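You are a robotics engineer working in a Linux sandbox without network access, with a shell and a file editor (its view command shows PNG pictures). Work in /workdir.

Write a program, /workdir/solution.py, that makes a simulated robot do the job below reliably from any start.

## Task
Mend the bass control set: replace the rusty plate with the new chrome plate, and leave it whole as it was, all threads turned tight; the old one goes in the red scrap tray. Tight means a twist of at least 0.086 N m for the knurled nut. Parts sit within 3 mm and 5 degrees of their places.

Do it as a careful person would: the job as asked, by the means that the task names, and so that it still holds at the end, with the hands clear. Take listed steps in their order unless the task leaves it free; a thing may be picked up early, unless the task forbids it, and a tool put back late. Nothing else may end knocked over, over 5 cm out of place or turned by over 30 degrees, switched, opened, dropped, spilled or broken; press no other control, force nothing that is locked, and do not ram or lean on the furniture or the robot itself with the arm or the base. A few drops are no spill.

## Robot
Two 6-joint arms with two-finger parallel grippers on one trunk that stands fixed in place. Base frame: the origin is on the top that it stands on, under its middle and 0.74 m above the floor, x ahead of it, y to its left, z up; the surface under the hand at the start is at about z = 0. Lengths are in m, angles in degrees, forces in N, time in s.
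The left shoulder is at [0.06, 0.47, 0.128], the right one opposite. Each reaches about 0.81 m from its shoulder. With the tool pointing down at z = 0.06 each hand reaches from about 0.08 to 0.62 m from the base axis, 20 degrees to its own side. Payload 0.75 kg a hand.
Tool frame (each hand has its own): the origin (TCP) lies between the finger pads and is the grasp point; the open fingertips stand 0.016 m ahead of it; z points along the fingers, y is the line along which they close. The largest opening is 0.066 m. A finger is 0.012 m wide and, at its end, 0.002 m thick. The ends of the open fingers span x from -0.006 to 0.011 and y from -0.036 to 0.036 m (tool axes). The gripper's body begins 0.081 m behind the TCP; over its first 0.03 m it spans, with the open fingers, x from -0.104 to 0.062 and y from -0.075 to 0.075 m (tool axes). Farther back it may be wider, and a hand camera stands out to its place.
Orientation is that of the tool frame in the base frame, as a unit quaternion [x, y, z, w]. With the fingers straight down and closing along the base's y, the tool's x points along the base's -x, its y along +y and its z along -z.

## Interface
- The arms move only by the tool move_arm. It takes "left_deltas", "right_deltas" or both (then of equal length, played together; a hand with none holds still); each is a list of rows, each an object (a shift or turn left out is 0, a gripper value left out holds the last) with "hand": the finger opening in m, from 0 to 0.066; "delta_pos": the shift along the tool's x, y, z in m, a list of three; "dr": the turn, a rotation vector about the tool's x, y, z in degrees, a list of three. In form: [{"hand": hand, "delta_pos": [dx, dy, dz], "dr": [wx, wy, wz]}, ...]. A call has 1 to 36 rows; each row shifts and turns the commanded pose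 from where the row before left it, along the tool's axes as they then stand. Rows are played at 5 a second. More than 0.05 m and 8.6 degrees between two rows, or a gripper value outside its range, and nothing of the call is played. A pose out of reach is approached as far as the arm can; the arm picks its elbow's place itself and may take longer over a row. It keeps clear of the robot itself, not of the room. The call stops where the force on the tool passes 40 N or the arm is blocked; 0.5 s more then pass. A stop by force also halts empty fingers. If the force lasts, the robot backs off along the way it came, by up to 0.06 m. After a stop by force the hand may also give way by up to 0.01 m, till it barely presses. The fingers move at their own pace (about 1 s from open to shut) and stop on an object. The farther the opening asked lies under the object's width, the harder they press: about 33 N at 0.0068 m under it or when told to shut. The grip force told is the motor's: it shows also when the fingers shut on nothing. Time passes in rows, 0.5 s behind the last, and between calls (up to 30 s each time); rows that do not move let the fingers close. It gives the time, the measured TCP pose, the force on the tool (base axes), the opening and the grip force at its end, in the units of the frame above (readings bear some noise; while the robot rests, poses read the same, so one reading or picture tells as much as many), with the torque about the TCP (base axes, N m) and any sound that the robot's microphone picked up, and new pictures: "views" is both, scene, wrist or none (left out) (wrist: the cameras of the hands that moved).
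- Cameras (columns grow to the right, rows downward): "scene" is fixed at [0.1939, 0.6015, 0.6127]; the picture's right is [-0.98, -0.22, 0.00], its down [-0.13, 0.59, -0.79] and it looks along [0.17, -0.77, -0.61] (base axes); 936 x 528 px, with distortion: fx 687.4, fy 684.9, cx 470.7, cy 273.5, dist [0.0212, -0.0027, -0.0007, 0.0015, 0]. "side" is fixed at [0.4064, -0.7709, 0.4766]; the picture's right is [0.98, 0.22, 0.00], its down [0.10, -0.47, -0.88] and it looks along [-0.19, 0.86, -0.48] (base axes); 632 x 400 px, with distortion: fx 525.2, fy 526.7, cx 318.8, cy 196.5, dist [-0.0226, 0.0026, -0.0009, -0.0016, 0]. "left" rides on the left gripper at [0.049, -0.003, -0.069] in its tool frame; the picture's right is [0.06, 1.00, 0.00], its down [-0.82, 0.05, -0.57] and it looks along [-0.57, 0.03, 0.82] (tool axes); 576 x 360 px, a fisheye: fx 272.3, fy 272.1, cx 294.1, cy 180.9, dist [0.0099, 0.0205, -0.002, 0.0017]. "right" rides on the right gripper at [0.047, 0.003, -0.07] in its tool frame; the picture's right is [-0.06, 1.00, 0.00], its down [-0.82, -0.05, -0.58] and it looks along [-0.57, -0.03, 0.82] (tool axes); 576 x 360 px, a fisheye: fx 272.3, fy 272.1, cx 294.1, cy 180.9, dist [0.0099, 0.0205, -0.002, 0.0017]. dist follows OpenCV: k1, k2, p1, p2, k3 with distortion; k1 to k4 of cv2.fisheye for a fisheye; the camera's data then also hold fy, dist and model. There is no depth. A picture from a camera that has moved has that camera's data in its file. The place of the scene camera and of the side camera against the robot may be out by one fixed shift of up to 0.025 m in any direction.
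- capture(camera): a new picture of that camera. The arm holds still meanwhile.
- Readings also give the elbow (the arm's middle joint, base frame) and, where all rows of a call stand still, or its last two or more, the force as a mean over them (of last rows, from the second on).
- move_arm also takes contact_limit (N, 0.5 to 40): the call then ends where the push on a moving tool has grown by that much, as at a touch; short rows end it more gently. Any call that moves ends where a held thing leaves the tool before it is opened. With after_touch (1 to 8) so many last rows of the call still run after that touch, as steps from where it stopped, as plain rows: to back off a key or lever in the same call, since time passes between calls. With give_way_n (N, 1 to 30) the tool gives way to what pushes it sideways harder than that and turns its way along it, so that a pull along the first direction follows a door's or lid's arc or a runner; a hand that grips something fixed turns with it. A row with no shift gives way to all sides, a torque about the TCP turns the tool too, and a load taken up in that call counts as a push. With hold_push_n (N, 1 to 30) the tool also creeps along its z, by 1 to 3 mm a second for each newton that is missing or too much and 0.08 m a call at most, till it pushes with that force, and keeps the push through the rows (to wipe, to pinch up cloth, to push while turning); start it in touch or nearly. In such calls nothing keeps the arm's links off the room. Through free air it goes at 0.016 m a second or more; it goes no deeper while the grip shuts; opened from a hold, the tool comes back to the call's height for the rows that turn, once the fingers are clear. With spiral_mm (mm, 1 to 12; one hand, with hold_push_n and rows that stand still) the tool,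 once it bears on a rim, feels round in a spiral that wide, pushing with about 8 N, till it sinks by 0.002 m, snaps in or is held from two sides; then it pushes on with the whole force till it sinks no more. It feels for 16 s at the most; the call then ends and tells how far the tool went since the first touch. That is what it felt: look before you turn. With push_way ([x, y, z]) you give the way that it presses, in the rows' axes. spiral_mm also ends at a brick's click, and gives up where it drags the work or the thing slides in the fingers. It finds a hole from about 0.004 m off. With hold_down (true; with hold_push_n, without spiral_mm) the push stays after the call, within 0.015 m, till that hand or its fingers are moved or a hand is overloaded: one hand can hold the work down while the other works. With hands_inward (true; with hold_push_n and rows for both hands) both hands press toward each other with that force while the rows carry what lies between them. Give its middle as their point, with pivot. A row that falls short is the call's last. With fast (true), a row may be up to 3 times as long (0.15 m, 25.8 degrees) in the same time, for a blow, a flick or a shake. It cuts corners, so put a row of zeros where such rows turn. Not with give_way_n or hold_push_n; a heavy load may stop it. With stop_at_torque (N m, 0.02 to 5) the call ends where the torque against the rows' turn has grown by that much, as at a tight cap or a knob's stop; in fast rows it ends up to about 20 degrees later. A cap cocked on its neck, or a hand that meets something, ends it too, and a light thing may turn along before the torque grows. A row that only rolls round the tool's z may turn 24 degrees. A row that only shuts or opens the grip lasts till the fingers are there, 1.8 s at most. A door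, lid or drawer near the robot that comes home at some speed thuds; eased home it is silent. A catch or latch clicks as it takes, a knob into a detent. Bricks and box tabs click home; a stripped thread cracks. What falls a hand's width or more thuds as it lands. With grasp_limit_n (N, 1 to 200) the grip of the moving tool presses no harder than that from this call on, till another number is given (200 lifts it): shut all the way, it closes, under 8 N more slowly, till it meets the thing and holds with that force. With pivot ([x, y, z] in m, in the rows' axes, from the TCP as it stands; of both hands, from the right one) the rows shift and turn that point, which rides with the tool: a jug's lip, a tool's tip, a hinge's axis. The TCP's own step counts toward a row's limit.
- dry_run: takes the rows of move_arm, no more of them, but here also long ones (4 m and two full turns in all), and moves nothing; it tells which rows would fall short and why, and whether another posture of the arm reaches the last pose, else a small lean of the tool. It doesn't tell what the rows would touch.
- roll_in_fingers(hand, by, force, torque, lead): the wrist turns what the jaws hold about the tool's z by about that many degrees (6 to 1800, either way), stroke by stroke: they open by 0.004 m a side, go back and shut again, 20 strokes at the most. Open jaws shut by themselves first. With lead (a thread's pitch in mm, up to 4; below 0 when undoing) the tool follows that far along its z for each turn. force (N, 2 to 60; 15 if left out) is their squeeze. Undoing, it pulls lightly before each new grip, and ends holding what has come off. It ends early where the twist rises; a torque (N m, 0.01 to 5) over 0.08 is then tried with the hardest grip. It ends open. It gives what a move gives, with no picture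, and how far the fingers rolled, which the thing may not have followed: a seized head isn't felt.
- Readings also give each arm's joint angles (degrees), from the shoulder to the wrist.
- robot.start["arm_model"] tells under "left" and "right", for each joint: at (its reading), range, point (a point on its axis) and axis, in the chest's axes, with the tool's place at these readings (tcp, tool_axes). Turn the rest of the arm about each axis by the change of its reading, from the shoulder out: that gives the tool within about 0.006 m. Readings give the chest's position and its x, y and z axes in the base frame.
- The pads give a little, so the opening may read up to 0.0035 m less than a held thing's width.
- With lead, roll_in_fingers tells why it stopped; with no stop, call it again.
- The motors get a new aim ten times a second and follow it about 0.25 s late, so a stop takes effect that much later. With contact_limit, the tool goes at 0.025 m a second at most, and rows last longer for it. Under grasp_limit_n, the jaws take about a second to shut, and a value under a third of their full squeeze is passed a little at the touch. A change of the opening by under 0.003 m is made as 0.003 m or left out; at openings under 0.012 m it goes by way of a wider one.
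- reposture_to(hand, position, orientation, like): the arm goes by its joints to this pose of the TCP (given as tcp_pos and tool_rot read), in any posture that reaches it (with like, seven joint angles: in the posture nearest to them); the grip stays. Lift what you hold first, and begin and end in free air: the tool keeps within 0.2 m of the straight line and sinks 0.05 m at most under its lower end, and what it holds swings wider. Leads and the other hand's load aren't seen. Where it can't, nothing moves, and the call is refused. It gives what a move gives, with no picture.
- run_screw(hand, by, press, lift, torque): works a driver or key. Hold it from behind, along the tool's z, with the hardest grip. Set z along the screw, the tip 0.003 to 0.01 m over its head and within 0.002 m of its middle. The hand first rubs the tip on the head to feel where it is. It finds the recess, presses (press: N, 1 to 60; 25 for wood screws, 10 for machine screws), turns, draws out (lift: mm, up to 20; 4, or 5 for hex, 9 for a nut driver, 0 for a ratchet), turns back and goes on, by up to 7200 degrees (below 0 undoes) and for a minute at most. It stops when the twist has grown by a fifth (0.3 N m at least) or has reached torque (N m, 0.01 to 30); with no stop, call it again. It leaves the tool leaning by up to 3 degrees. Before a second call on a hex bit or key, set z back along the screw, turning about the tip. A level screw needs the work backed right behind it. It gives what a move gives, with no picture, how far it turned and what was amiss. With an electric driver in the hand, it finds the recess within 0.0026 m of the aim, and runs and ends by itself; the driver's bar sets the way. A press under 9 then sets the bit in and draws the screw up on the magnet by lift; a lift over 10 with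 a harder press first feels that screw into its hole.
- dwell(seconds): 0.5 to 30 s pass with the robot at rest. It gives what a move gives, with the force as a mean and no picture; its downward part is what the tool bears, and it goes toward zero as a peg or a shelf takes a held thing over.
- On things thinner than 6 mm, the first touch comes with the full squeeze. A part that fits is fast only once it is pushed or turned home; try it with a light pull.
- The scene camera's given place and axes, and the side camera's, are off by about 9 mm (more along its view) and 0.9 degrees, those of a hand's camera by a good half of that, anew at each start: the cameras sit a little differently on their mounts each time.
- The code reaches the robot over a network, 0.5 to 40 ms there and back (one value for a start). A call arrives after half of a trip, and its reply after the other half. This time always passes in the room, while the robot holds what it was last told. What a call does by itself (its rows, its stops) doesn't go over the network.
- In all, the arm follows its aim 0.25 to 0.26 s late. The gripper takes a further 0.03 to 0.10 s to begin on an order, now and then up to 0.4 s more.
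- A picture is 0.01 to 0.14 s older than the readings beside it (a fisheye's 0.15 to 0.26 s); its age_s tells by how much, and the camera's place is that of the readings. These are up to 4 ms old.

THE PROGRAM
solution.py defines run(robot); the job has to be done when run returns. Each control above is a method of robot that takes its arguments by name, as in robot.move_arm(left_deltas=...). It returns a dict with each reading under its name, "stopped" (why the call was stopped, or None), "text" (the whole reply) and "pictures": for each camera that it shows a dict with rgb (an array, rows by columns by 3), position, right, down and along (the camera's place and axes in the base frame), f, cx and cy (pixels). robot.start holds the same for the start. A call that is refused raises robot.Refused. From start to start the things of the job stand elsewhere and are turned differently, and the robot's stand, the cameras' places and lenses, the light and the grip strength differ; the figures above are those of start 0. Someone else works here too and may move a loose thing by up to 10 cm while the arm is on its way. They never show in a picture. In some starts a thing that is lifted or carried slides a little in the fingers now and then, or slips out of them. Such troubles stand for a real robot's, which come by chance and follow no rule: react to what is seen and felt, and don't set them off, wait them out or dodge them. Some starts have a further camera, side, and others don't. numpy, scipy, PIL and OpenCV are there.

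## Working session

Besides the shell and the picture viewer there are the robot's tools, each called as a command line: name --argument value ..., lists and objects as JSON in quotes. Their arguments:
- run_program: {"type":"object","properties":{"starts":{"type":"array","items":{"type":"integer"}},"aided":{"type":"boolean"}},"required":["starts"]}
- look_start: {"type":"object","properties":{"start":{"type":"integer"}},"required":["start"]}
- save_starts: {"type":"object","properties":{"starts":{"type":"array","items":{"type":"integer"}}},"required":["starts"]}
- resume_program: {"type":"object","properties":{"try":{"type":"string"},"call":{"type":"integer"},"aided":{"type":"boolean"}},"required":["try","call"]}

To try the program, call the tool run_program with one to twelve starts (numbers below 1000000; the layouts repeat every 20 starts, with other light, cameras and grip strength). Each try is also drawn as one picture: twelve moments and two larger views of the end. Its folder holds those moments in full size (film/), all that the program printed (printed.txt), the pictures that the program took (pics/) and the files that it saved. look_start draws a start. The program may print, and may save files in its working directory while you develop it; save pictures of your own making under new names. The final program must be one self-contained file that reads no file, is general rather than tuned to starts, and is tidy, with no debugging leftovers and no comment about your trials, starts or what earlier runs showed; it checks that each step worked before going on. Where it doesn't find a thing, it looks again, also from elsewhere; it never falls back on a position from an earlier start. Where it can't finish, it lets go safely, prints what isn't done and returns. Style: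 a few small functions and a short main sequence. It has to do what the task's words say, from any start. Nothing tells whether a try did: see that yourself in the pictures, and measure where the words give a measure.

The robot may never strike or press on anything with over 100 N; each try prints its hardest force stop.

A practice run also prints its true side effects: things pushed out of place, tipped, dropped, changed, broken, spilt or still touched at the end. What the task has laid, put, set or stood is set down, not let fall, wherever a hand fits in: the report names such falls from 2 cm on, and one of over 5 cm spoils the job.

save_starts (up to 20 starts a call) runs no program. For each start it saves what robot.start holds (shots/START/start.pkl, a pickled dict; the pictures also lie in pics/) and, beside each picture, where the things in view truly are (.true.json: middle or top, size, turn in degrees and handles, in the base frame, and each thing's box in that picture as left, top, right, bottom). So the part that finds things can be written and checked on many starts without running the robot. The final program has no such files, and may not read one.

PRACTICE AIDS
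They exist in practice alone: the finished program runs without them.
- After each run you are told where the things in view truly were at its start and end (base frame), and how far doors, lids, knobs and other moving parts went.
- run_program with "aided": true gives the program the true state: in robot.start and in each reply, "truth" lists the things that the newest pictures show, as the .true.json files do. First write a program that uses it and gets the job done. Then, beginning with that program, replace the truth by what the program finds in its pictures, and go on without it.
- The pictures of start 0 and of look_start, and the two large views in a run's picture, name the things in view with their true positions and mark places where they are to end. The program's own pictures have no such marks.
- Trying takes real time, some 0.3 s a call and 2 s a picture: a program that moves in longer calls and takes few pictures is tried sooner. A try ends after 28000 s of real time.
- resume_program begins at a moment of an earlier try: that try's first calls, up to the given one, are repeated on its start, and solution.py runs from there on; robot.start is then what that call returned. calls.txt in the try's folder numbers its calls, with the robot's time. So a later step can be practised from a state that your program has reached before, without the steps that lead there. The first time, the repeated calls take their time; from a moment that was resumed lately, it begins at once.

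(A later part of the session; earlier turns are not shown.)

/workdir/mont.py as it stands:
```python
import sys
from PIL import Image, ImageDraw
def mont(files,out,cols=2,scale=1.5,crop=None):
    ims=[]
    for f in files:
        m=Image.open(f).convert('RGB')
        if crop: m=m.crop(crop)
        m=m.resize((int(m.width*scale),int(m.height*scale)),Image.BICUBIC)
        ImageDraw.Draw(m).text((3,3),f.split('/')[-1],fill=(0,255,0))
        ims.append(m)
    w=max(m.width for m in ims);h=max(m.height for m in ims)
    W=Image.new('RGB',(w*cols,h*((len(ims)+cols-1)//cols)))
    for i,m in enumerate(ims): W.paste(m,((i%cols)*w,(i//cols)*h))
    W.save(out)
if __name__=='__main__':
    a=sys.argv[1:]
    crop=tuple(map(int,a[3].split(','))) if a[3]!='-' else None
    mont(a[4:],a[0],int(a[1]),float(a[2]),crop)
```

View /workdir/pics/m.png

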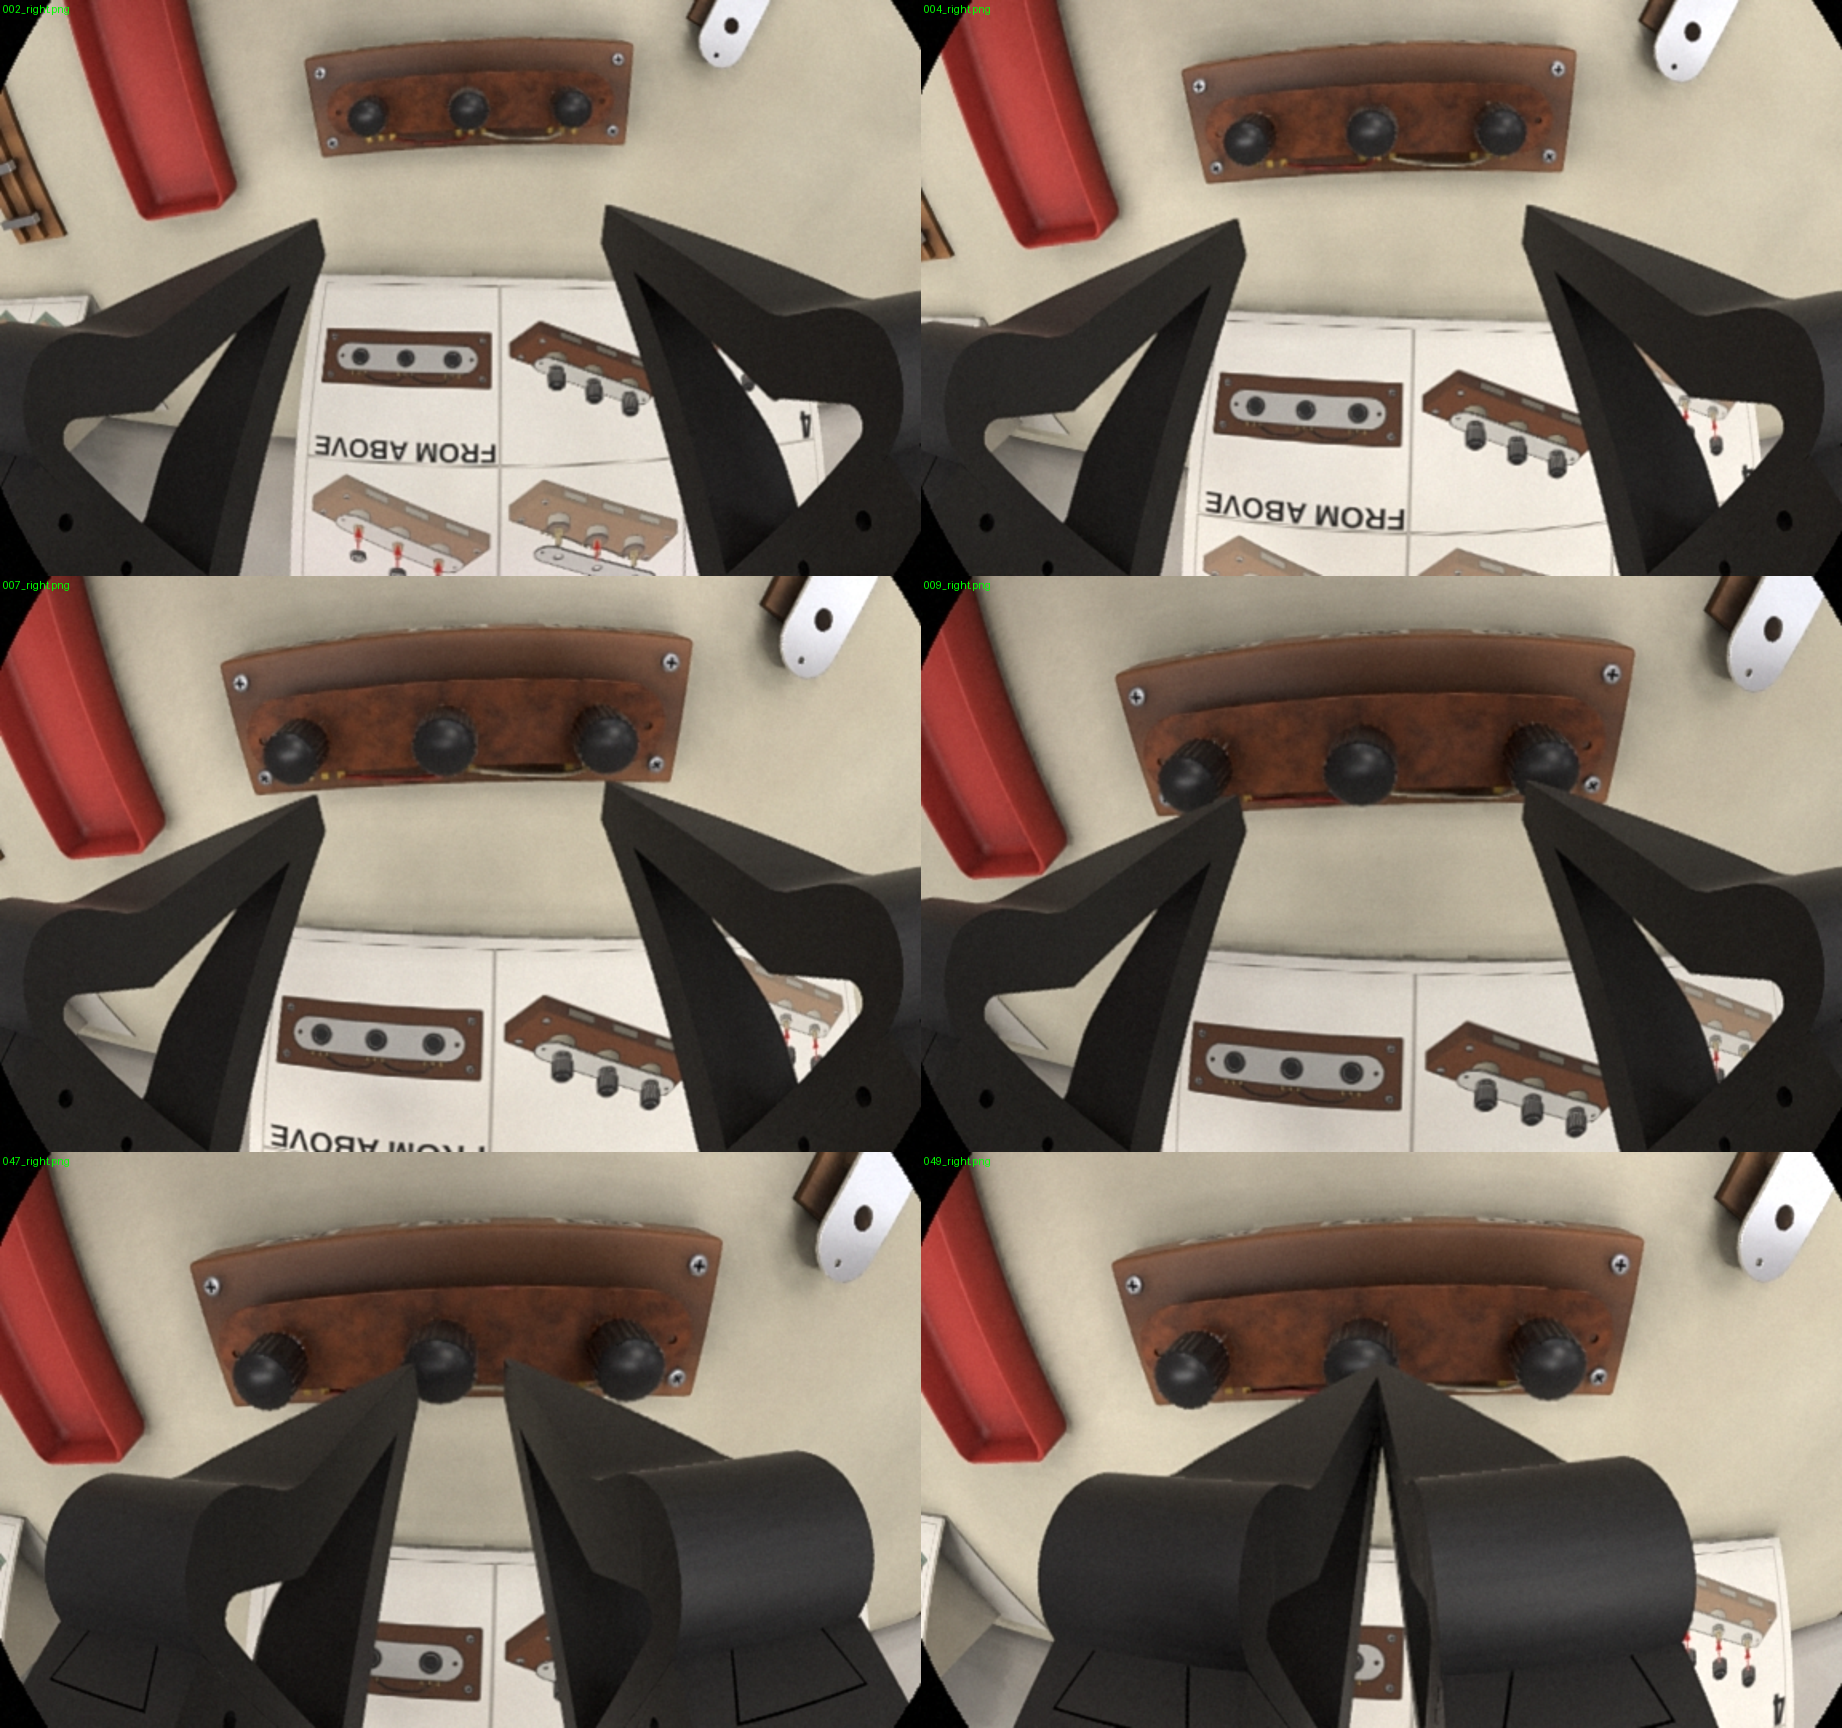

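```bash
cd /workdir; cat > t_cams.py <<'E'
import pickle,numpy as np
from scipy.spatial.transform import Rotation as Rot
np.set_printoptions(precision=4,suppress=True,linewidth=200)
for s in range(20):
    st=pickle.load(open(f'shots/{s}/start.pkl','rb'))
    for h in ('left','right'):
        p=st['pictures'][h]; R=Rot.from_quat(st[h+'_tool_rot']).as_matrix()
        C=np.c_[p['right'],p['down'],p['along']]
        print(s,h,R.T@(p['position']-st[h+'_tcp_pos']),Rot.from_matrix(R.T@C).as_euler('ZYZ',degrees=True).round(1),p['f'],p['fy'],p['cx'],p['cy'],p['dist'],p['rgb'].shape,st[h+'_gripper_width'])
E
python3 t_cams.py; python3 mont.py pics/m.png 4 0.8 - $(for s in 0 1 2 3 4 5 6 7 8 9 10 11 12 13 14 15 16 17 18 19; do echo shots/$s/pics/000_left.png; done)
```

```text
0 left [ 0.0495 -0.0035 -0.0694] [176.5  35.1 -90.1] 272.3 272.1 294.1 180.9 [ 0.0099  0.0205 -0.002   0.0017] (360, 576, 3) 0.0661
0 right [ 0.0473  0.0026 -0.0699] [-176.6   35.2  -89.9] 272.3 272.1 294.1 180.9 [ 0.0099  0.0205 -0.002   0.0017] (360, 576, 3) 0.0661
1 left [ 0.0482 -0.0028 -0.0706] [176.6  35.1 -90. ] 272.3 272.1 294.1 180.9 [ 0.0099  0.0205 -0.002   0.0017] (360, 576, 3) 0.0659
1 right [ 0.0472  0.0026 -0.0703] [-176.7   35.1  -89.9] 272.3 272.1 294.1 180.9 [ 0.0099  0.0205 -0.002   0.0017] (360, 576, 3) 0.0659
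2 left [ 0.0476 -0.0021 -0.0705] [176.7  35.  -90.1] 272.3 272.1 294.1 180.9 [ 0.0099  0.0205 -0.002   0.0017] (360, 576, 3) 0.066
2 right [ 0.0472  0.0029 -0.07  ] [-176.5   35.1  -90. ] 272.3 272.1 294.1 180.9 [ 0.0099  0.0205 -0.002   0.0017] (360, 576, 3) 0.066
3 left [ 0.048  -0.0025 -0.0704] [176.7  35.  -90.1] 272.3 272.1 294.1 180.9 [ 0.0099  0.0205 -0.002   0.0017] (360, 576, 3) 0.066
3 right [ 0.0472  0.0024 -0.07  ] [-176.6   35.   -90.1] 272.3 272.1 294.1 180.9 [ 0.0099  0.0205 -0.002   0.0017] (360, 576, 3) 0.066
4 left [ 0.0478 -0.0036 -0.0704] [176.6  35.1 -90.1] 272.3 272.1 294.1 180.9 [ 0.0099  0.0205 -0.002   0.0017] (360, 576, 3) 0.0661
4 right [ 0.0472  0.0028 -0.0698] [-176.6   35.1  -90. ] 272.3 272.1 294.1 180.9 [ 0.0099  0.0205 -0.002   0.0017] (360, 576, 3) 0.0661
5 left [ 0.0477 -0.0019 -0.0705] [176.5  35.2 -89.9] 272.3 272.1 294.1 180.9 [ 0.0099  0.0205 -0.002   0.0017] (360, 576, 3) 0.0661
5 right [ 0.0475  0.0028 -0.07  ] [-176.6   35.2  -89.9] 272.3 272.1 294.1 180.9 [ 0.0099  0.0205 -0.002   0.0017] (360, 576, 3) 0.0661
6 left [ 0.0469 -0.0025 -0.0706] [176.8  35.1 -90.3] 272.3 272.1 294.1 180.9 [ 0.0099  0.0205 -0.002   0.0017] (360, 576, 3) 0.066
6 right [ 0.0474  0.0029 -0.0699] [-176.4   35.1  -90.1] 272.3 272.1 294.1 180.9 [ 0.0099  0.0205 -0.002   0.0017] (360, 576, 3) 0.066
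7 left [ 0.0478 -0.0022 -0.0706] [176.5  35.1 -89.9] 272.3 272.1 294.1 180.9 [ 0.0099  0.0205 -0.002   0.0017] (360, 576, 3) 0.066
7 right [ 0.0473  0.0028 -0.0699] [-176.6   35.   -89.9] 272.3 272.1 294.1 180.9 [ 0.0099  0.0205 -0.002   0.0017] (360, 576, 3) 0.066
8 left [ 0.0474 -0.0031 -0.0697] [176.5  35.1 -90. ] 272.3 272.1 294.1 180.9 [ 0.0099  0.0205 -0.002   0.0017] (360, 576, 3) 0.0659
8 right [ 0.047   0.0029 -0.0697] [-176.7   35.1  -90.1] 272.3 272.1 294.1 180.9 [ 0.0099  0.0205 -0.002   0.0017] (360, 576, 3) 0.0659
9 left [ 0.049  -0.0036 -0.0691] [176.4  35.1 -89.9] 272.3 272.1 294.1 180.9 [ 0.0099  0.0205 -0.002   0.0017] (360, 576, 3) 0.0659
9 right [ 0.0473  0.0028 -0.0702] [-176.8   35.1  -89.8] 272.3 272.1 294.1 180.9 [ 0.0099  0.0205 -0.002   0.0017] (360, 576, 3) 0.0659
10 left [ 0.0474 -0.0025 -0.0706] [176.4  35.1 -89.9] 272.3 272.1 294.1 180.9 [ 0.0099  0.0205 -0.002   0.0017] (360, 576, 3) 0.0659
10 right [ 0.0474  0.0025 -0.0702] [-176.7   35.1  -89.9] 272.3 272.1 294.1 180.9 [ 0.0099  0.0205 -0.002   0.0017] (360, 576, 3) 0.0659
11 left [ 0.0478 -0.0021 -0.0705] [176.9  35.2 -90.3] 272.3 272.1 294.1 180.9 [ 0.0099  0.0205 -0.002   0.0017] (360, 576, 3) 0.066
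11 right [ 0.0472  0.0028 -0.0703] [-176.5   35.1  -90.1] 272.3 272.1 294.1 180.9 [ 0.0099  0.0205 -0.002   0.0017] (360, 576, 3) 0.066
12 left [ 0.0479 -0.0029 -0.0703] [176.6  35.1 -90. ] 272.3 272.1 294.1 180.9 [ 0.0099  0.0205 -0.002   0.0017] (360, 576, 3) 0.0659
12 right [ 0.0476  0.0028 -0.0699] [-176.7   35.1  -89.8] 272.3 272.1 294.1 180.9 [ 0.0099  0.0205 -0.002   0.0017] (360, 576, 3) 0.0659
13 left [ 0.0474 -0.002  -0.0707] [176.5  35.  -90. ] 272.3 272.1 294.1 180.9 [ 0.0099  0.0205 -0.002   0.0017] (360, 576, 3) 0.066
13 right [ 0.0475  0.0027 -0.0698] [-176.6   35.1  -90. ] 272.3 272.1 294.1 180.9 [ 0.0099  0.0205 -0.002   0.0017] (360, 576, 3) 0.066
14 left [ 0.0469 -0.0025 -0.0702] [176.5  35.1 -90. ] 272.3 272.1 294.1 180.9 [ 0.0099  0.0205 -0.002   0.0017] (360, 576, 3) 0.066
14 right [ 0.0474  0.0029 -0.0702] [-176.6   35.2  -89.9] 272.3 272.1 294.1 180.9 [ 0.0099  0.0205 -0.002   0.0017] (360, 576, 3) 0.066
15 left [ 0.0475 -0.0023 -0.0706] [176.5  35.1 -89.9] 272.3 272.1 294.1 180.9 [ 0.0099  0.0205 -0.002   0.0017] (360, 576, 3) 0.066
15 right [ 0.0472  0.0029 -0.07  ] [-176.7   35.1  -89.9] 272.3 272.1 294.1 180.9 [ 0.0099  0.0205 -0.002   0.0017] (360, 576, 3) 0.066
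16 left [ 0.0468 -0.0023 -0.0704] [176.8  35.1 -90.3] 272.3 272.1 294.1 180.9 [ 0.0099  0.0205 -0.002   0.0017] (360, 576, 3) 0.0661
16 right [ 0.0472  0.003  -0.0701] [-176.5   35.1  -90.1] 272.3 272.1 294.1 180.9 [ 0.0099  0.0205 -0.002   0.0017] (360, 576, 3) 0.0661
17 left [ 0.0467 -0.0028 -0.0704] [176.4  35.1 -89.9] 272.3 272.1 294.1 180.9 [ 0.0099  0.0205 -0.002   0.0017] (360, 576, 3) 0.0661
17 right [ 0.0471  0.003  -0.07  ] [-176.7   35.1  -89.9] 272.3 272.1 294.1 180.9 [ 0.0099  0.0205 -0.002   0.0017] (360, 576, 3) 0.0661
18 left [ 0.0468 -0.0033 -0.0707] [176.7  35.1 -90. ] 272.3 272.1 294.1 180.9 [ 0.0099  0.0205 -0.002   0.0017] (360, 576, 3) 0.066
18 right [ 0.047   0.0029 -0.0702] [-176.5   35.1  -90. ] 272.3 272.1 294.1 180.9 [ 0.0099  0.0205 -0.002   0.0017] (360, 576, 3) 0.066
19 left [ 0.047  -0.0022 -0.0709] [176.5  35.1 -90. ] 272.3 272.1 294.1 180.9 [ 0.0099  0.0205 -0.002   0.0017] (360, 576, 3) 0.0661
19 right [ 0.0473  0.0025 -0.0699] [-176.7   35.1  -90. ] 272.3 272.1 294.1 180.9 [ 0.0099  0.0205 -0.002   0.0017] (360, 576, 3) 0.0661
```

View /workdir/pics/m.png

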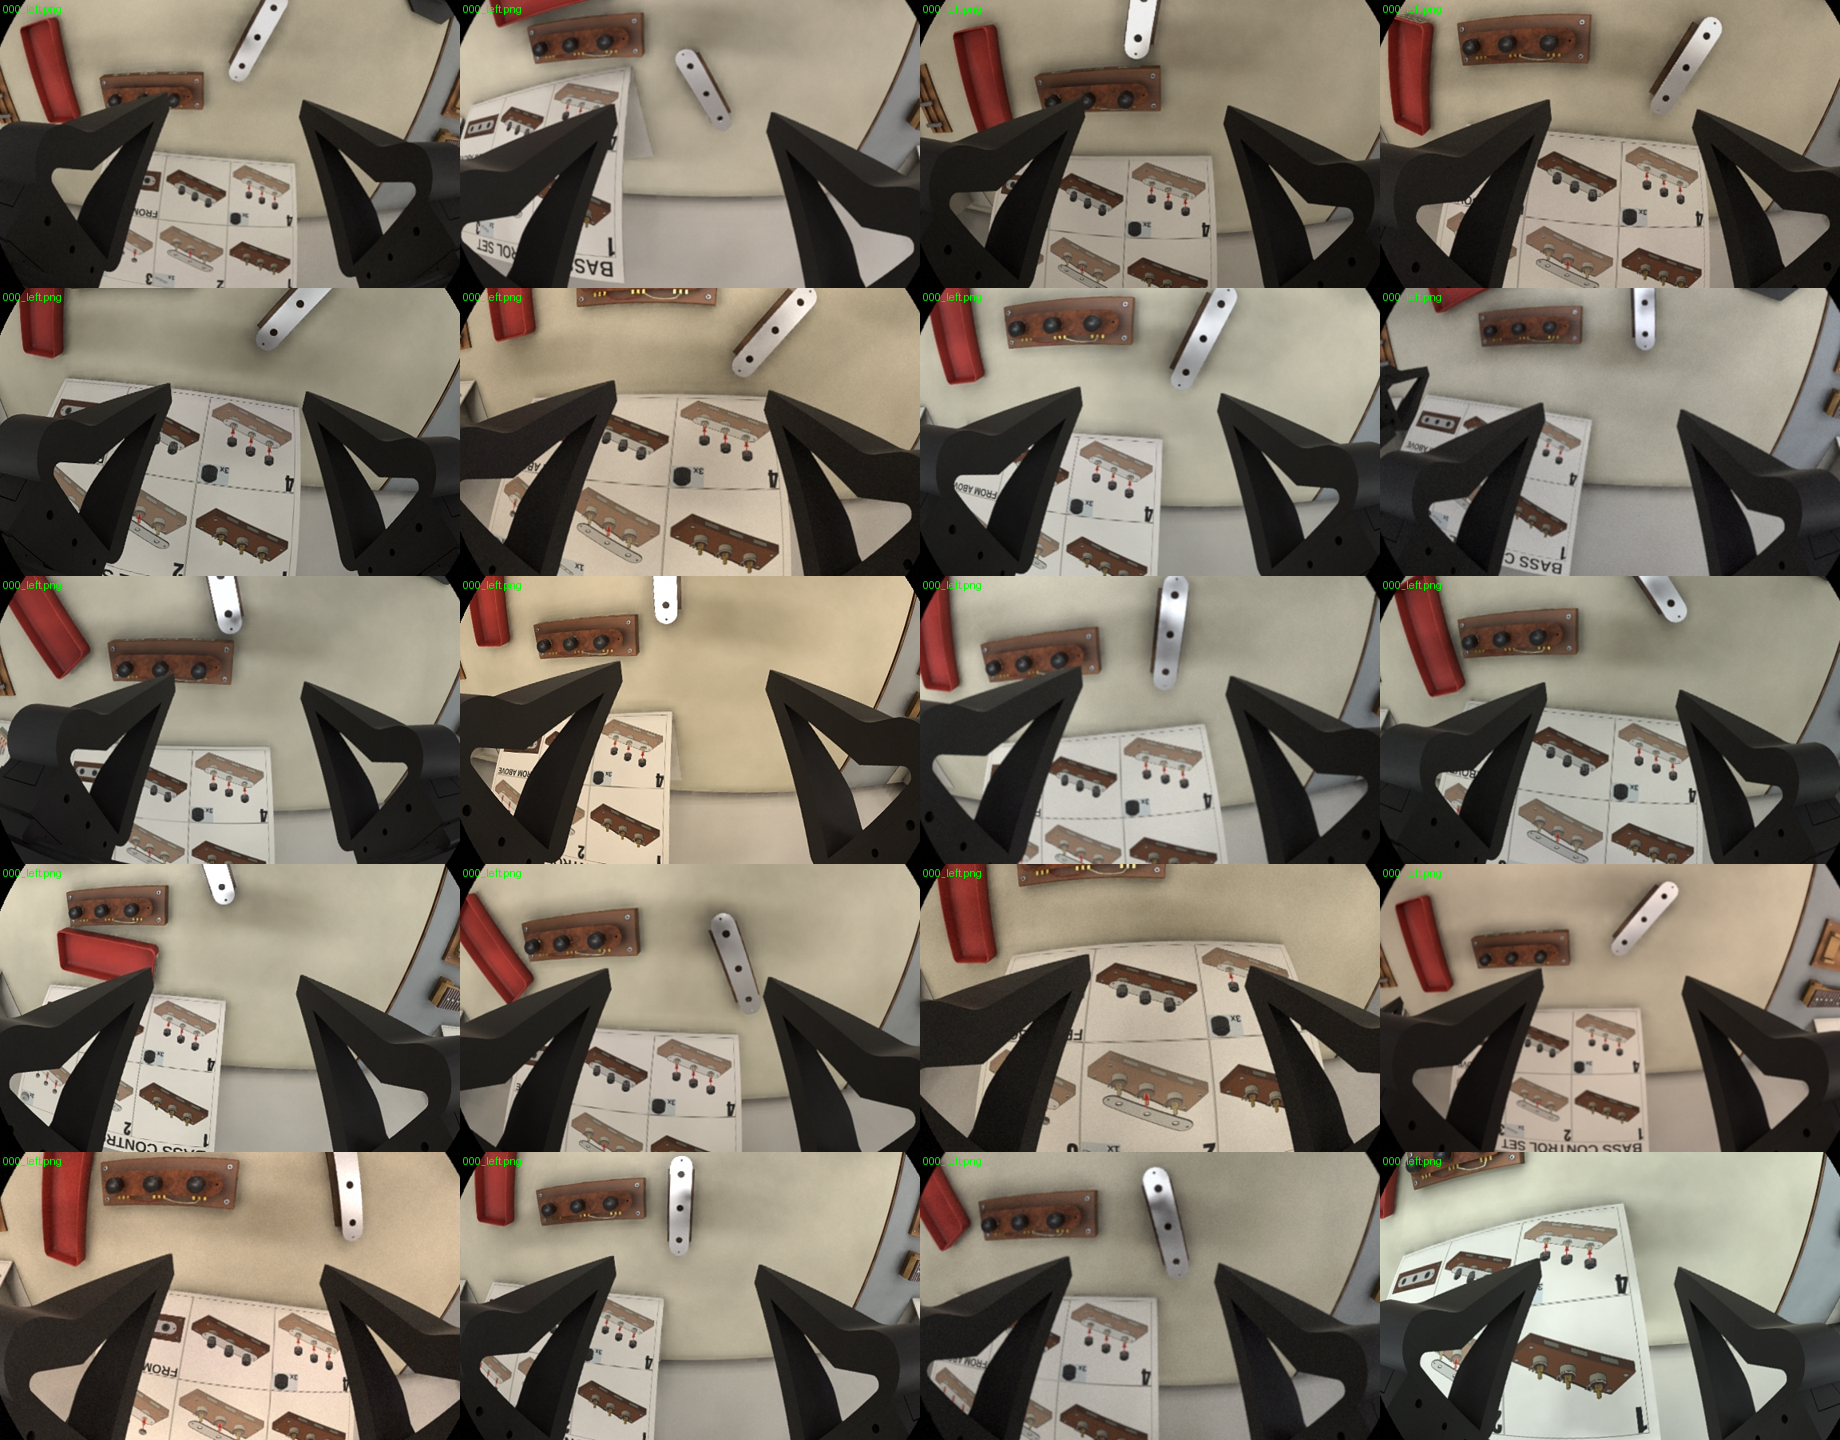

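```bash
cd /workdir; mkdir -p exp; cat > exp/base.py <<'E'
import numpy as np, pickle
from scipy.spatial.transform import Rotation as Rot
DOWN = np.diag([-1.,1.,-1.])
LOG=[]
def rv(v): return Rot.from_rotvec(v,degrees=True).as_matrix()
def pose(r,h): return np.array(r[h+'_tcp_pos']), Rot.from_quat(r[h+'_tool_rot']).as_matrix()
def rows(p0,R0,p1,R1,hand=None,step=0.03,astep=8):
    w=Rot.from_matrix(R0.T@R1).as_rotvec(degrees=True)
    n=int(max(1,np.ceil(np.linalg.norm(p1-p0)/step),np.ceil(np.linalg.norm(w)/astep)))
    out=[];R=R0
    for i in range(n):
        d={'delta_pos':(R.T@(p1-p0)/n).tolist(),'dr':(w/n).tolist()}
        if hand is not None: d['hand']=hand
        out.append(d); R=R@rv(w/n)
    return out
def fk(model,q):
    R=np.eye(3);t=np.zeros(3);ax=[];pt=[]
    for a,p,at,qi in zip(model['axis'],model['point'],model['at'],q):
        a=np.array(a);p=np.array(p)
        if not a.any(): continue
        a=a/np.linalg.norm(a)
        ax.append(R@a);pt.append(R@p+t)
        Q=rv(a*(qi-at)); t=t+R@(p-Q@p); R=R@Q
    tcp=R@model['tcp']+t
    J=np.array([np.r_[np.cross(a,tcp-p),a] for a,p in zip(ax,pt)]).T
    return tcp,R@np.array(model['tool_axes']).T,J
class Arm:
    def __init__(s,robot,h):
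        s.robot=robot;s.h=h;s.r=robot.start;s.p,s.R=pose(s.r,h)
        s.model=robot.start.get('arm_model',{}).get(h)
    def go(s,p,R,tag='',hand=None,pic=False,still=0,step=0.03,**k):
        p=np.array(p,float)
        rr=rows(s.p,s.R,p,R,hand,step)+[{}]*still
        s.r=s.robot.move_arm(**{s.h+'_deltas':rr},**k); s.p,s.R=p,R
        rec=dict(tag=tag,h=s.h,cp=p,cR=R,r={a:b for a,b in s.r.items() if a not in('truth',)})
        if pic: rec['pic']=s.robot.capture(camera=s.h)['pictures'][s.h]
        LOG.append(rec)
        return s.r
    def J(s): return fk(s.model,s.r[s.h+'_joint angles'])[2]
    def dq(s,dq,**k):
        v=s.J()@np.radians(dq)
        return s.go(s.p+v[:3],rv(np.degrees(v[3:]))@s.R,**k)
def truth(robot,name): return [t for t in robot.start['truth'] if t['name']==name]
def save(robot): pickle.dump(dict(log=LOG,start=dict(robot.start)),open('log.pkl','wb'))
E
cat > exp/e2.py <<'E'
def run(robot):
    A={h:Arm(robot,h) for h in ('left','right')}
    c=np.array(truth(robot,'rusty plate')[0]['centre'])
    for h,sg in (('left',1),('right',-1)):
        a=A[h]
        for i,w in enumerate((0.066,0.045,0.025,0.0)):
            a.go([0.25,sg*0.25,0.22],rv([0,20,0])@DOWN,'cal',hand=w,pic=True,still=2)
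    for h,sg in (('left',1),('right',-1)):
        a=A[h]
        k=c+[0,sg*0.052,0]
        a.go([k[0],k[1],0.17],DOWN,'blk',hand=0.066,pic=True,still=2)
        a.go([k[0],k[1],0.11],DOWN,'blk',pic=True,still=2)
        for yaw in (45,90,-45,-90):
            a.go([k[0],k[1],0.12],rv([0,0,yaw])@DOWN,'blk',pic=True,still=2)
        a.go([k[0]-0.06,k[1],0.11],DOWN,'blk',pic=True,still=2)
        a.go([k[0]-0.03,k[1],0.11],rv([0,-25,0])@DOWN,'blk',pic=True,still=2)
        a.go([k[0],k[1],0.11],DOWN,'blk',pic=True,still=2)
        a.go([k[0],k[1],0.2],DOWN,'up')
        a.go([0.25,sg*0.3,0.22],DOWN,'away')
    save(robot)
E
cat exp/base.py exp/e2.py > solution.py
```

```text
(no output)
```

run_program --starts '[0,1,4,5,9,14,17,19]' --aided true

```text
start 0: the program ran to its end; ended at 64 s after 56 calls; force stops 0; side effects: none; picture: runs/003_start0/film.png
truly, at the start (base frame, m): chrome plate middle [0.268, 0.137, 0.019], turned -23.0 degrees; knurled nut middle [0.366, 0.012, 0.039], turned -90.0 degrees; dome knob middle [0.366, 0.012, 0.053], turned -90.0 degrees; knurled nut middle [0.366, -0.04, 0.039], turned -90.0 degrees; dome knob middle [0.366, -0.04, 0.053], turned -90.0 degrees; knurled nut middle [0.366, -0.092, 0.039], turned -90.0 degrees; dome knob middle [0.366, -0.092, 0.053], turned -90.0 degrees; rusty plate middle [0.366, -0.04, 0.035], turned -90.0 degrees; red scrap tray top [0.318, -0.256, 0.004], turned -88.0 degrees; scrap tray middle [0.318, -0.256, 0.014], turned -88.0 degrees; plate rest middle [0.268, 0.137, 0.009], turned -113.0 degrees; leaflet middle [0.608, 0.037, 0.133], turned -94.0 degrees; ferrite bar middle [0.296, -0.48, 0.018], turned -90.0 degrees; keeper bar middle [0.351, -0.48, 0.018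], turned -90.0 degrees; ribbed board middle [0.351, -0.48, 0.007], turned -90.0 degrees; keeper bar middle [0.406, -0.48, 0.018], turned -90.0 degrees
truly, at the end (base frame, m): chrome plate middle [0.268, 0.137, 0.019], turned -23.0 degrees; knurled nut middle [0.366, 0.012, 0.039], turned -90.0 degrees; dome knob middle [0.366, 0.012, 0.053], turned -90.0 degrees; knurled nut middle [0.366, -0.04, 0.039], turned -90.0 degrees; dome knob middle [0.366, -0.04, 0.053], turned -90.0 degrees; knurled nut middle [0.366, -0.092, 0.039], turned -90.0 degrees; dome knob middle [0.366, -0.092, 0.053], turned -90.0 degrees; rusty plate middle [0.366, -0.04, 0.035], turned -90.0 degrees; red scrap tray top [0.318, -0.256, 0.004], turned -88.0 degrees; scrap tray middle [0.318, -0.256, 0.014], turned -88.0 degrees; plate rest middle [0.268, 0.137, 0.009], turned -113.0 degrees; ferrite bar middle [0.296, -0.48, 0.018], turned -90.0 degrees; keeper bar middle [0.351, -0.48, 0.018], turned -90.0 degrees; ribbed board middle [0.351, -0.48, 0.007], turned -90.0 degrees; keeper bar middle [0.406, -0.48, 0.018], turned -90.0 degrees; pickup base middle [0.291, -0.66, 0.023], turned -90.0 degrees

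start 1: the program ran to its end; ended at 63 s after 56 calls; force stops 0; side effects: none; picture: runs/003_start1/film.png
truly, at the start (base frame, m): chrome plate middle [0.405, 0.202, 0.019], turned 32.0 degrees; knurled nut middle [0.316, 0.062, 0.039], turned -90.0 degrees; dome knob middle [0.316, 0.062, 0.053], turned -90.0 degrees; knurled nut middle [0.316, 0.01, 0.039], turned -90.0 degrees; dome knob middle [0.316, 0.01, 0.053], turned -90.0 degrees; knurled nut middle [0.316, -0.042, 0.039], turned -90.0 degrees; dome knob middle [0.316, -0.042, 0.053], turned -90.0 degrees; rusty plate middle [0.316, 0.01, 0.035], turned -90.0 degrees; red scrap tray top [0.223, -0.042, 0.004], turned 5.0 degrees; scrap tray middle [0.223, -0.042, 0.014], turned 5.0 degrees; plate rest middle [0.405, 0.202, 0.009], turned -58.0 degrees; leaflet middle [0.492, -0.111, 0.133], turned -82.0 degrees; keeper bar middle [0.301, -0.43, 0.018], turned -90.0 degrees; ferrite bar middle [0.246, -0.43, 0.018], turned -90.0 degrees
truly, at the end (base frame, m): chrome plate middle [0.405, 0.202, 0.019], turned 32.0 degrees; knurled nut middle [0.316, 0.062, 0.039], turned -90.0 degrees; dome knob middle [0.316, 0.062, 0.053], turned -90.0 degrees; knurled nut middle [0.316, 0.01, 0.039], turned -90.0 degrees; dome knob middle [0.316, 0.01, 0.053], turned -90.0 degrees; knurled nut middle [0.316, -0.042, 0.039], turned -90.0 degrees; dome knob middle [0.316, -0.042, 0.053], turned -90.0 degrees; rusty plate middle [0.316, 0.01, 0.035], turned -90.0 degrees; red scrap tray top [0.223, -0.042, 0.004], turned 5.0 degrees; ferrite bar middle [0.246, -0.43, 0.018], turned -90.0 degrees; keeper bar middle [0.301, -0.43, 0.018], turned -90.0 degrees; ribbed board middle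 [0.301, -0.43, 0.007], turned -90.0 degrees; keeper bar middle [0.356, -0.43, 0.018], turned -90.0 degrees; plate rest middle [0.405, 0.202, 0.009], turned -58.0 degrees; leaflet middle [0.492, -0.111, 0.133], turned -82.0 degrees; scrap tray middle [0.223, -0.042, 0.014], turned 5.0 degrees

start 4: the program ran to its end; ended at 64 s after 56 calls; force stops 0; side effects: none; picture: runs/003_start4/film.png
truly, at the start (base frame, m): chrome plate middle [0.296, 0.291, 0.019], turned -29.0 degrees; knurled nut middle [0.266, 0.112, 0.039], turned -90.0 degrees; dome knob middle [0.266, 0.112, 0.053], turned -90.0 degrees; knurled nut middle [0.266, 0.06, 0.039], turned -90.0 degrees; dome knob middle [0.266, 0.06, 0.053], turned -90.0 degrees; knurled nut middle [0.266, 0.008, 0.039], turned -90.0 degrees; dome knob middle [0.266, 0.008, 0.053], turned -90.0 degrees; rusty plate middle [0.266, 0.06, 0.035], turned -90.0 degrees; red scrap tray top [0.298, -0.105, 0.004], turned 82.0 degrees; scrap tray middle [0.298, -0.105, 0.014], turned 82.0 degrees; plate rest middle [0.296, 0.291, 0.009], turned -119.0 degrees; leaflet middle [0.549, 0.128, 0.133], turned -90.0 degrees; keeper bar middle [0.306, -0.38, 0.018], turned -90.0 degrees; keeper bar middle [0.251, -0.38, 0.018], turned -90.0 degrees; ribbed board middle [0.251, -0.38, 0.007], turned -90.0 degrees; ferrite bar middle [0.196, -0.38, 0.018], turned -90.0 degrees
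truly, at the end (base frame, m): chrome plate middle [0.296, 0.291, 0.019], turned -29.0 degrees; knurled nut middle [0.266, 0.112, 0.039], turned -90.0 degrees; dome knob middle [0.266, 0.112, 0.053], turned -90.0 degrees; knurled nut middle [0.266, 0.06, 0.039], turned -90.0 degrees; dome knob middle [0.266, 0.06, 0.053], turned -90.0 degrees; knurled nut middle [0.266, 0.008, 0.039], turned -90.0 degrees; dome knob middle [0.266, 0.008, 0.053], turned -90.0 degrees; rusty plate middle [0.266, 0.06, 0.035], turned -90.0 degrees; red scrap tray top [0.298, -0.105, 0.004], turned 82.0 degrees; keeper bar middle [0.251, -0.38, 0.018], turned -90.0 degrees; keeper bar middle [0.306, -0.38, 0.018], turned -90.0 degrees; ferrite bar middle [0.196, -0.38, 0.018], turned -90.0 degrees; plate rest middle [0.296, 0.291, 0.009], turned -119.0 degrees; ribbed board middle [0.251, -0.38, 0.007], turned -90.0 degrees; scrap tray middle [0.298, -0.105, 0.014], turned 82.0 degrees; pickup shell middle [0.311, -0.56, 0.011], turned -90.0 degrees

start 5: the program ran to its end; ended at 64 s after 56 calls; force stops 0; side effects: none; picture: runs/003_start5/film.png
truly, at the start (base frame, m): chrome plate middle [0.319, 0.135, 0.019], turned -33.0 degrees; knurled nut middle [0.266, 0.012, 0.039], turned -90.0 degrees; dome knob middle [0.266, 0.012, 0.053], turned -90.0 degrees; knurled nut middle [0.266, -0.04, 0.039], turned -90.0 degrees; dome knob middle [0.266, -0.04, 0.053], turned -90.0 degrees; knurled nut middle [0.266, -0.092, 0.039], turned -90.0 degrees; dome knob middle [0.266, -0.092, 0.053], turned -90.0 degrees; rusty plate middle [0.266, -0.04, 0.035], turned -90.0 degrees; red scrap tray top [0.226, -0.277, 0.004], turned -87.0 degrees; leaflet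 middle [0.529, -0.047, 0.133], turned -86.0 degrees; plate rest middle [0.319, 0.135, 0.009], turned -123.0 degrees; scrap tray middle [0.226, -0.277, 0.014], turned -87.0 degrees; keeper bar middle [0.306, -0.48, 0.018], turned -90.0 degrees; keeper bar middle [0.251, -0.48, 0.018], turned -90.0 degrees; ribbed board middle [0.251, -0.48, 0.007], turned -90.0 degrees; ferrite bar middle [0.196, -0.48, 0.018], turned -90.0 degrees
truly, at the end (base frame, m): chrome plate middle [0.319, 0.135, 0.019], turned -33.0 degrees; knurled nut middle [0.266, 0.012, 0.039], turned -90.0 degrees; dome knob middle [0.266, 0.012, 0.053], turned -90.0 degrees; knurled nut middle [0.266, -0.04, 0.039], turned -90.0 degrees; dome knob middle [0.266, -0.04, 0.053], turned -90.0 degrees; knurled nut middle [0.266, -0.092, 0.039], turned -90.0 degrees; dome knob middle [0.266, -0.092, 0.053], turned -90.0 degrees; rusty plate middle [0.266, -0.04, 0.035], turned -90.0 degrees; red scrap tray top [0.226, -0.277, 0.004], turned -87.0 degrees; scrap tray middle [0.226, -0.277, 0.014], turned -87.0 degrees; keeper bar middle [0.251, -0.48, 0.018], turned -90.0 degrees; plate rest middle [0.319, 0.135, 0.009], turned -123.0 degrees; ferrite bar middle [0.196, -0.48, 0.018], turned -90.0 degrees; keeper bar middle [0.306, -0.48, 0.018], turned -90.0 degrees; ribbed board middle [0.251, -0.48, 0.007], turned -90.0 degrees; leaflet middle [0.529, -0.047, 0.133], turned -86.0 degrees

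start 9: the program ran to its end; ended at 64 s after 56 calls; force stops 0; side effects: none; picture: runs/003_start9/film.png
truly, at the start (base frame, m): chrome plate middle [0.267, 0.197, 0.019], turned 3.0 degrees; knurled nut middle [0.366, 0.112, 0.039], turned -90.0 degrees; dome knob middle [0.366, 0.112, 0.053], turned -90.0 degrees; knurled nut middle [0.366, 0.06, 0.039], turned -90.0 degrees; dome knob middle [0.366, 0.06, 0.053], turned -90.0 degrees; knurled nut middle [0.366, 0.008, 0.039], turned -90.0 degrees; dome knob middle [0.366, 0.008, 0.053], turned -90.0 degrees; rusty plate middle [0.366, 0.06, 0.035], turned -90.0 degrees; red scrap tray top [0.255, -0.15, 0.004], turned -95.0 degrees; scrap tray middle [0.255, -0.15, 0.014], turned -95.0 degrees; plate rest middle [0.267, 0.197, 0.009], turned -87.0 degrees; leaflet middle [0.623, 0.011, 0.133], turned -84.0 degrees; keeper bar middle [0.351, -0.38, 0.018], turned -90.0 degrees; ferrite bar middle [0.296, -0.38, 0.018], turned -90.0 degrees; keeper bar middle [0.406, -0.38, 0.018], turned -90.0 degrees; ribbed board middle [0.351, -0.38, 0.007], turned -90.0 degrees
truly, at the end (base frame, m): chrome plate middle [0.267, 0.197, 0.019], turned 3.0 degrees; knurled nut middle [0.366, 0.112, 0.039], turned -90.0 degrees; dome knob middle [0.366, 0.112, 0.053], turned -90.0 degrees; knurled nut middle [0.366, 0.06, 0.039], turned -90.0 degrees; dome knob middle [0.366, 0.06, 0.053], turned -90.0 degrees; knurled nut middle [0.366, 0.008, 0.039], turned -90.0 degrees; dome knob middle [0.366, 0.008, 0.053], turned -90.0 degrees; rusty plate middle [0.366, 0.06, 0.035], turned -90.0 degrees; red scrap tray top [0.255, -0.15, 0.004], turned -95.0 degrees; ferrite bar middle [0.296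, -0.38, 0.018], turned -90.0 degrees; keeper bar middle [0.351, -0.38, 0.018], turned -90.0 degrees; ribbed board middle [0.351, -0.38, 0.007], turned -90.0 degrees; plate rest middle [0.267, 0.197, 0.009], turned -87.0 degrees; keeper bar middle [0.406, -0.38, 0.018], turned -90.0 degrees; scrap tray middle [0.255, -0.15, 0.014], turned -95.0 degrees; pickup base middle [0.291, -0.56, 0.023], turned -90.0 degrees

start 14: the program ran to its end; ended at 62 s after 56 calls; force stops 0; side effects: none; picture: runs/003_start14/film.png
truly, at the start (base frame, m): chrome plate middle [0.129, 0.092, 0.019], turned -15.0 degrees; knurled nut middle [0.266, 0.062, 0.039], turned -90.0 degrees; dome knob middle [0.266, 0.062, 0.053], turned -90.0 degrees; knurled nut middle [0.266, 0.01, 0.039], turned -90.0 degrees; dome knob middle [0.266, 0.01, 0.053], turned -90.0 degrees; knurled nut middle [0.266, -0.042, 0.039], turned -90.0 degrees; dome knob middle [0.266, -0.042, 0.053], turned -90.0 degrees; rusty plate middle [0.266, 0.01, 0.035], turned -90.0 degrees; red scrap tray top [0.295, -0.193, 0.004], turned -94.0 degrees; leaflet middle [0.48, 0.091, 0.133], turned -86.0 degrees; scrap tray middle [0.295, -0.193, 0.014], turned -94.0 degrees; plate rest middle [0.129, 0.092, 0.009], turned -105.0 degrees; keeper bar middle [0.306, -0.43, 0.018], turned -90.0 degrees; keeper bar middle [0.251, -0.43, 0.018], turned -90.0 degrees; ribbed board middle [0.251, -0.43, 0.007], turned -90.0 degrees; ferrite bar middle [0.196, -0.43, 0.018], turned -90.0 degrees
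truly, at the end (base frame, m): chrome plate middle [0.129, 0.092, 0.019], turned -15.0 degrees; knurled nut middle [0.266, 0.062, 0.039], turned -90.0 degrees; dome knob middle [0.266, 0.062, 0.053], turned -90.0 degrees; knurled nut middle [0.266, 0.01, 0.039], turned -90.0 degrees; dome knob middle [0.266, 0.01, 0.053], turned -90.0 degrees; knurled nut middle [0.266, -0.042, 0.039], turned -90.0 degrees; dome knob middle [0.266, -0.042, 0.053], turned -90.0 degrees; rusty plate middle [0.266, 0.01, 0.035], turned -90.0 degrees; red scrap tray top [0.295, -0.193, 0.004], turned -94.0 degrees; scrap tray middle [0.295, -0.193, 0.014], turned -94.0 degrees; keeper bar middle [0.251, -0.43, 0.018], turned -90.0 degrees; keeper bar middle [0.306, -0.43, 0.018], turned -90.0 degrees; ferrite bar middle [0.196, -0.43, 0.018], turned -90.0 degrees; ribbed board middle [0.251, -0.43, 0.007], turned -90.0 degrees; plate rest middle [0.129, 0.092, 0.009], turned -105.0 degrees; leaflet middle [0.48, 0.091, 0.133], turned -86.0 degrees

start 17: the program ran to its end; ended at 63 s after 56 calls; force stops 0; side effects: none; picture: runs/003_start17/film.png
truly, at the start (base frame, m): chrome plate middle [0.331, 0.16, 0.019], turned 0.0 degrees; knurled nut middle [0.316, 0.062, 0.039], turned -90.0 degrees; dome knob middle [0.316, 0.062, 0.053], turned -90.0 degrees; knurled nut middle [0.316, 0.01, 0.039], turned -90.0 degrees; dome knob middle [0.316, 0.01, 0.053], turned -90.0 degrees; knurled nut middle [0.316, -0.042, 0.039], turned -90.0 degrees; dome knob middle [0.316, -0.042, 0.053], turned -90.0 degrees; rusty plate middle [0.316, 0.01, 0.035], turned -90.0 degrees; red scrap tray top [0.227, -0.177, 0.004], turned -105.0 degrees; scrap tray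 middle [0.227, -0.177, 0.014], turned -105.0 degrees; plate rest middle [0.331, 0.16, 0.009], turned -90.0 degrees; leaflet middle [0.581, -0.086, 0.133], turned -95.0 degrees; keeper bar middle [0.356, -0.43, 0.018], turned -90.0 degrees; keeper bar middle [0.301, -0.43, 0.018], turned -90.0 degrees; ribbed board middle [0.301, -0.43, 0.007], turned -90.0 degrees; ferrite bar middle [0.246, -0.43, 0.018], turned -90.0 degrees
truly, at the end (base frame, m): chrome plate middle [0.331, 0.16, 0.019], turned 0.0 degrees; knurled nut middle [0.316, 0.062, 0.039], turned -90.0 degrees; dome knob middle [0.316, 0.062, 0.053], turned -90.0 degrees; knurled nut middle [0.316, 0.01, 0.039], turned -90.0 degrees; dome knob middle [0.316, 0.01, 0.053], turned -90.0 degrees; knurled nut middle [0.316, -0.042, 0.039], turned -90.0 degrees; dome knob middle [0.316, -0.042, 0.053], turned -90.0 degrees; rusty plate middle [0.316, 0.01, 0.035], turned -90.0 degrees; red scrap tray top [0.227, -0.177, 0.004], turned -105.0 degrees; ferrite bar middle [0.246, -0.43, 0.018], turned -90.0 degrees; keeper bar middle [0.301, -0.43, 0.018], turned -90.0 degrees; scrap tray middle [0.227, -0.177, 0.014], turned -105.0 degrees; ribbed board middle [0.301, -0.43, 0.007], turned -90.0 degrees; keeper bar middle [0.356, -0.43, 0.018], turned -90.0 degrees; plate rest middle [0.331, 0.16, 0.009], turned -90.0 degrees; pickup base middle [0.241, -0.61, 0.023], turned -90.0 degrees

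start 19: the program ran to its end; ended at 64 s after 56 calls; force stops 0; side effects: none; picture: runs/003_start19/film.png
truly, at the start (base frame, m): chrome plate middle [0.144, 0.181, 0.019], turned 5.0 degrees; knurled nut middle [0.266, 0.062, 0.039], turned -90.0 degrees; dome knob middle [0.266, 0.062, 0.053], turned -90.0 degrees; knurled nut middle [0.266, 0.01, 0.039], turned -90.0 degrees; dome knob middle [0.266, 0.01, 0.053], turned -90.0 degrees; knurled nut middle [0.266, -0.042, 0.039], turned -90.0 degrees; dome knob middle [0.266, -0.042, 0.053], turned -90.0 degrees; rusty plate middle [0.266, 0.01, 0.035], turned -90.0 degrees; red scrap tray top [0.217, -0.156, 0.004], turned -120.0 degrees; leaflet middle [0.48, 0.039, 0.133], turned -84.0 degrees; scrap tray middle [0.217, -0.156, 0.014], turned -120.0 degrees; plate rest middle [0.144, 0.181, 0.009], turned -85.0 degrees; keeper bar middle [0.251, -0.43, 0.018], turned -90.0 degrees; keeper bar middle [0.306, -0.43, 0.018], turned -90.0 degrees; ferrite bar middle [0.196, -0.43, 0.018], turned -90.0 degrees; ribbed board middle [0.251, -0.43, 0.007], turned -90.0 degrees
truly, at the end (base frame, m): chrome plate middle [0.144, 0.181, 0.019], turned 5.0 degrees; knurled nut middle [0.266, 0.062, 0.039], turned -90.0 degrees; dome knob middle [0.266, 0.062, 0.053], turned -90.0 degrees; knurled nut middle [0.266, 0.01, 0.039], turned -90.0 degrees; dome knob middle [0.266, 0.01, 0.053], turned -90.0 degrees; knurled nut middle [0.266, -0.042, 0.039], turned -90.0 degrees; dome knob middle [0.266, -0.042, 0.053], turned -90.0 degrees; rusty plate middle [0.266, 0.01, 0.035], turned -90.0 degrees; red scrap tray top [0.217, -0.156, 0.004], turned -120.0 degrees; keeper bar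 middle [0.251, -0.43, 0.018], turned -90.0 degrees; keeper bar middle [0.306, -0.43, 0.018], turned -90.0 degrees; ferrite bar middle [0.196, -0.43, 0.018], turned -90.0 degrees; ribbed board middle [0.251, -0.43, 0.007], turned -90.0 degrees; scrap tray middle [0.217, -0.156, 0.014], turned -120.0 degrees; plate rest middle [0.144, 0.181, 0.009], turned -85.0 degrees; leaflet middle [0.48, 0.039, 0.133], turned -84.0 degrees
```

```bash
ls /workdir/runs
```

```text
002_start0
003_start0
003_start1
003_start14
003_start17
003_start19
003_start4
003_start5
003_start9
```

```bash
cd /workdir; P=runs/003_start17/pics; ls $P/*.png | wc -l; python3 mont.py pics/m.png 4 0.8 - $(ls $P/*.png | grep -v 000_ | sed -n '1,4p;9,17p;18,20p')
```

```text
30
```

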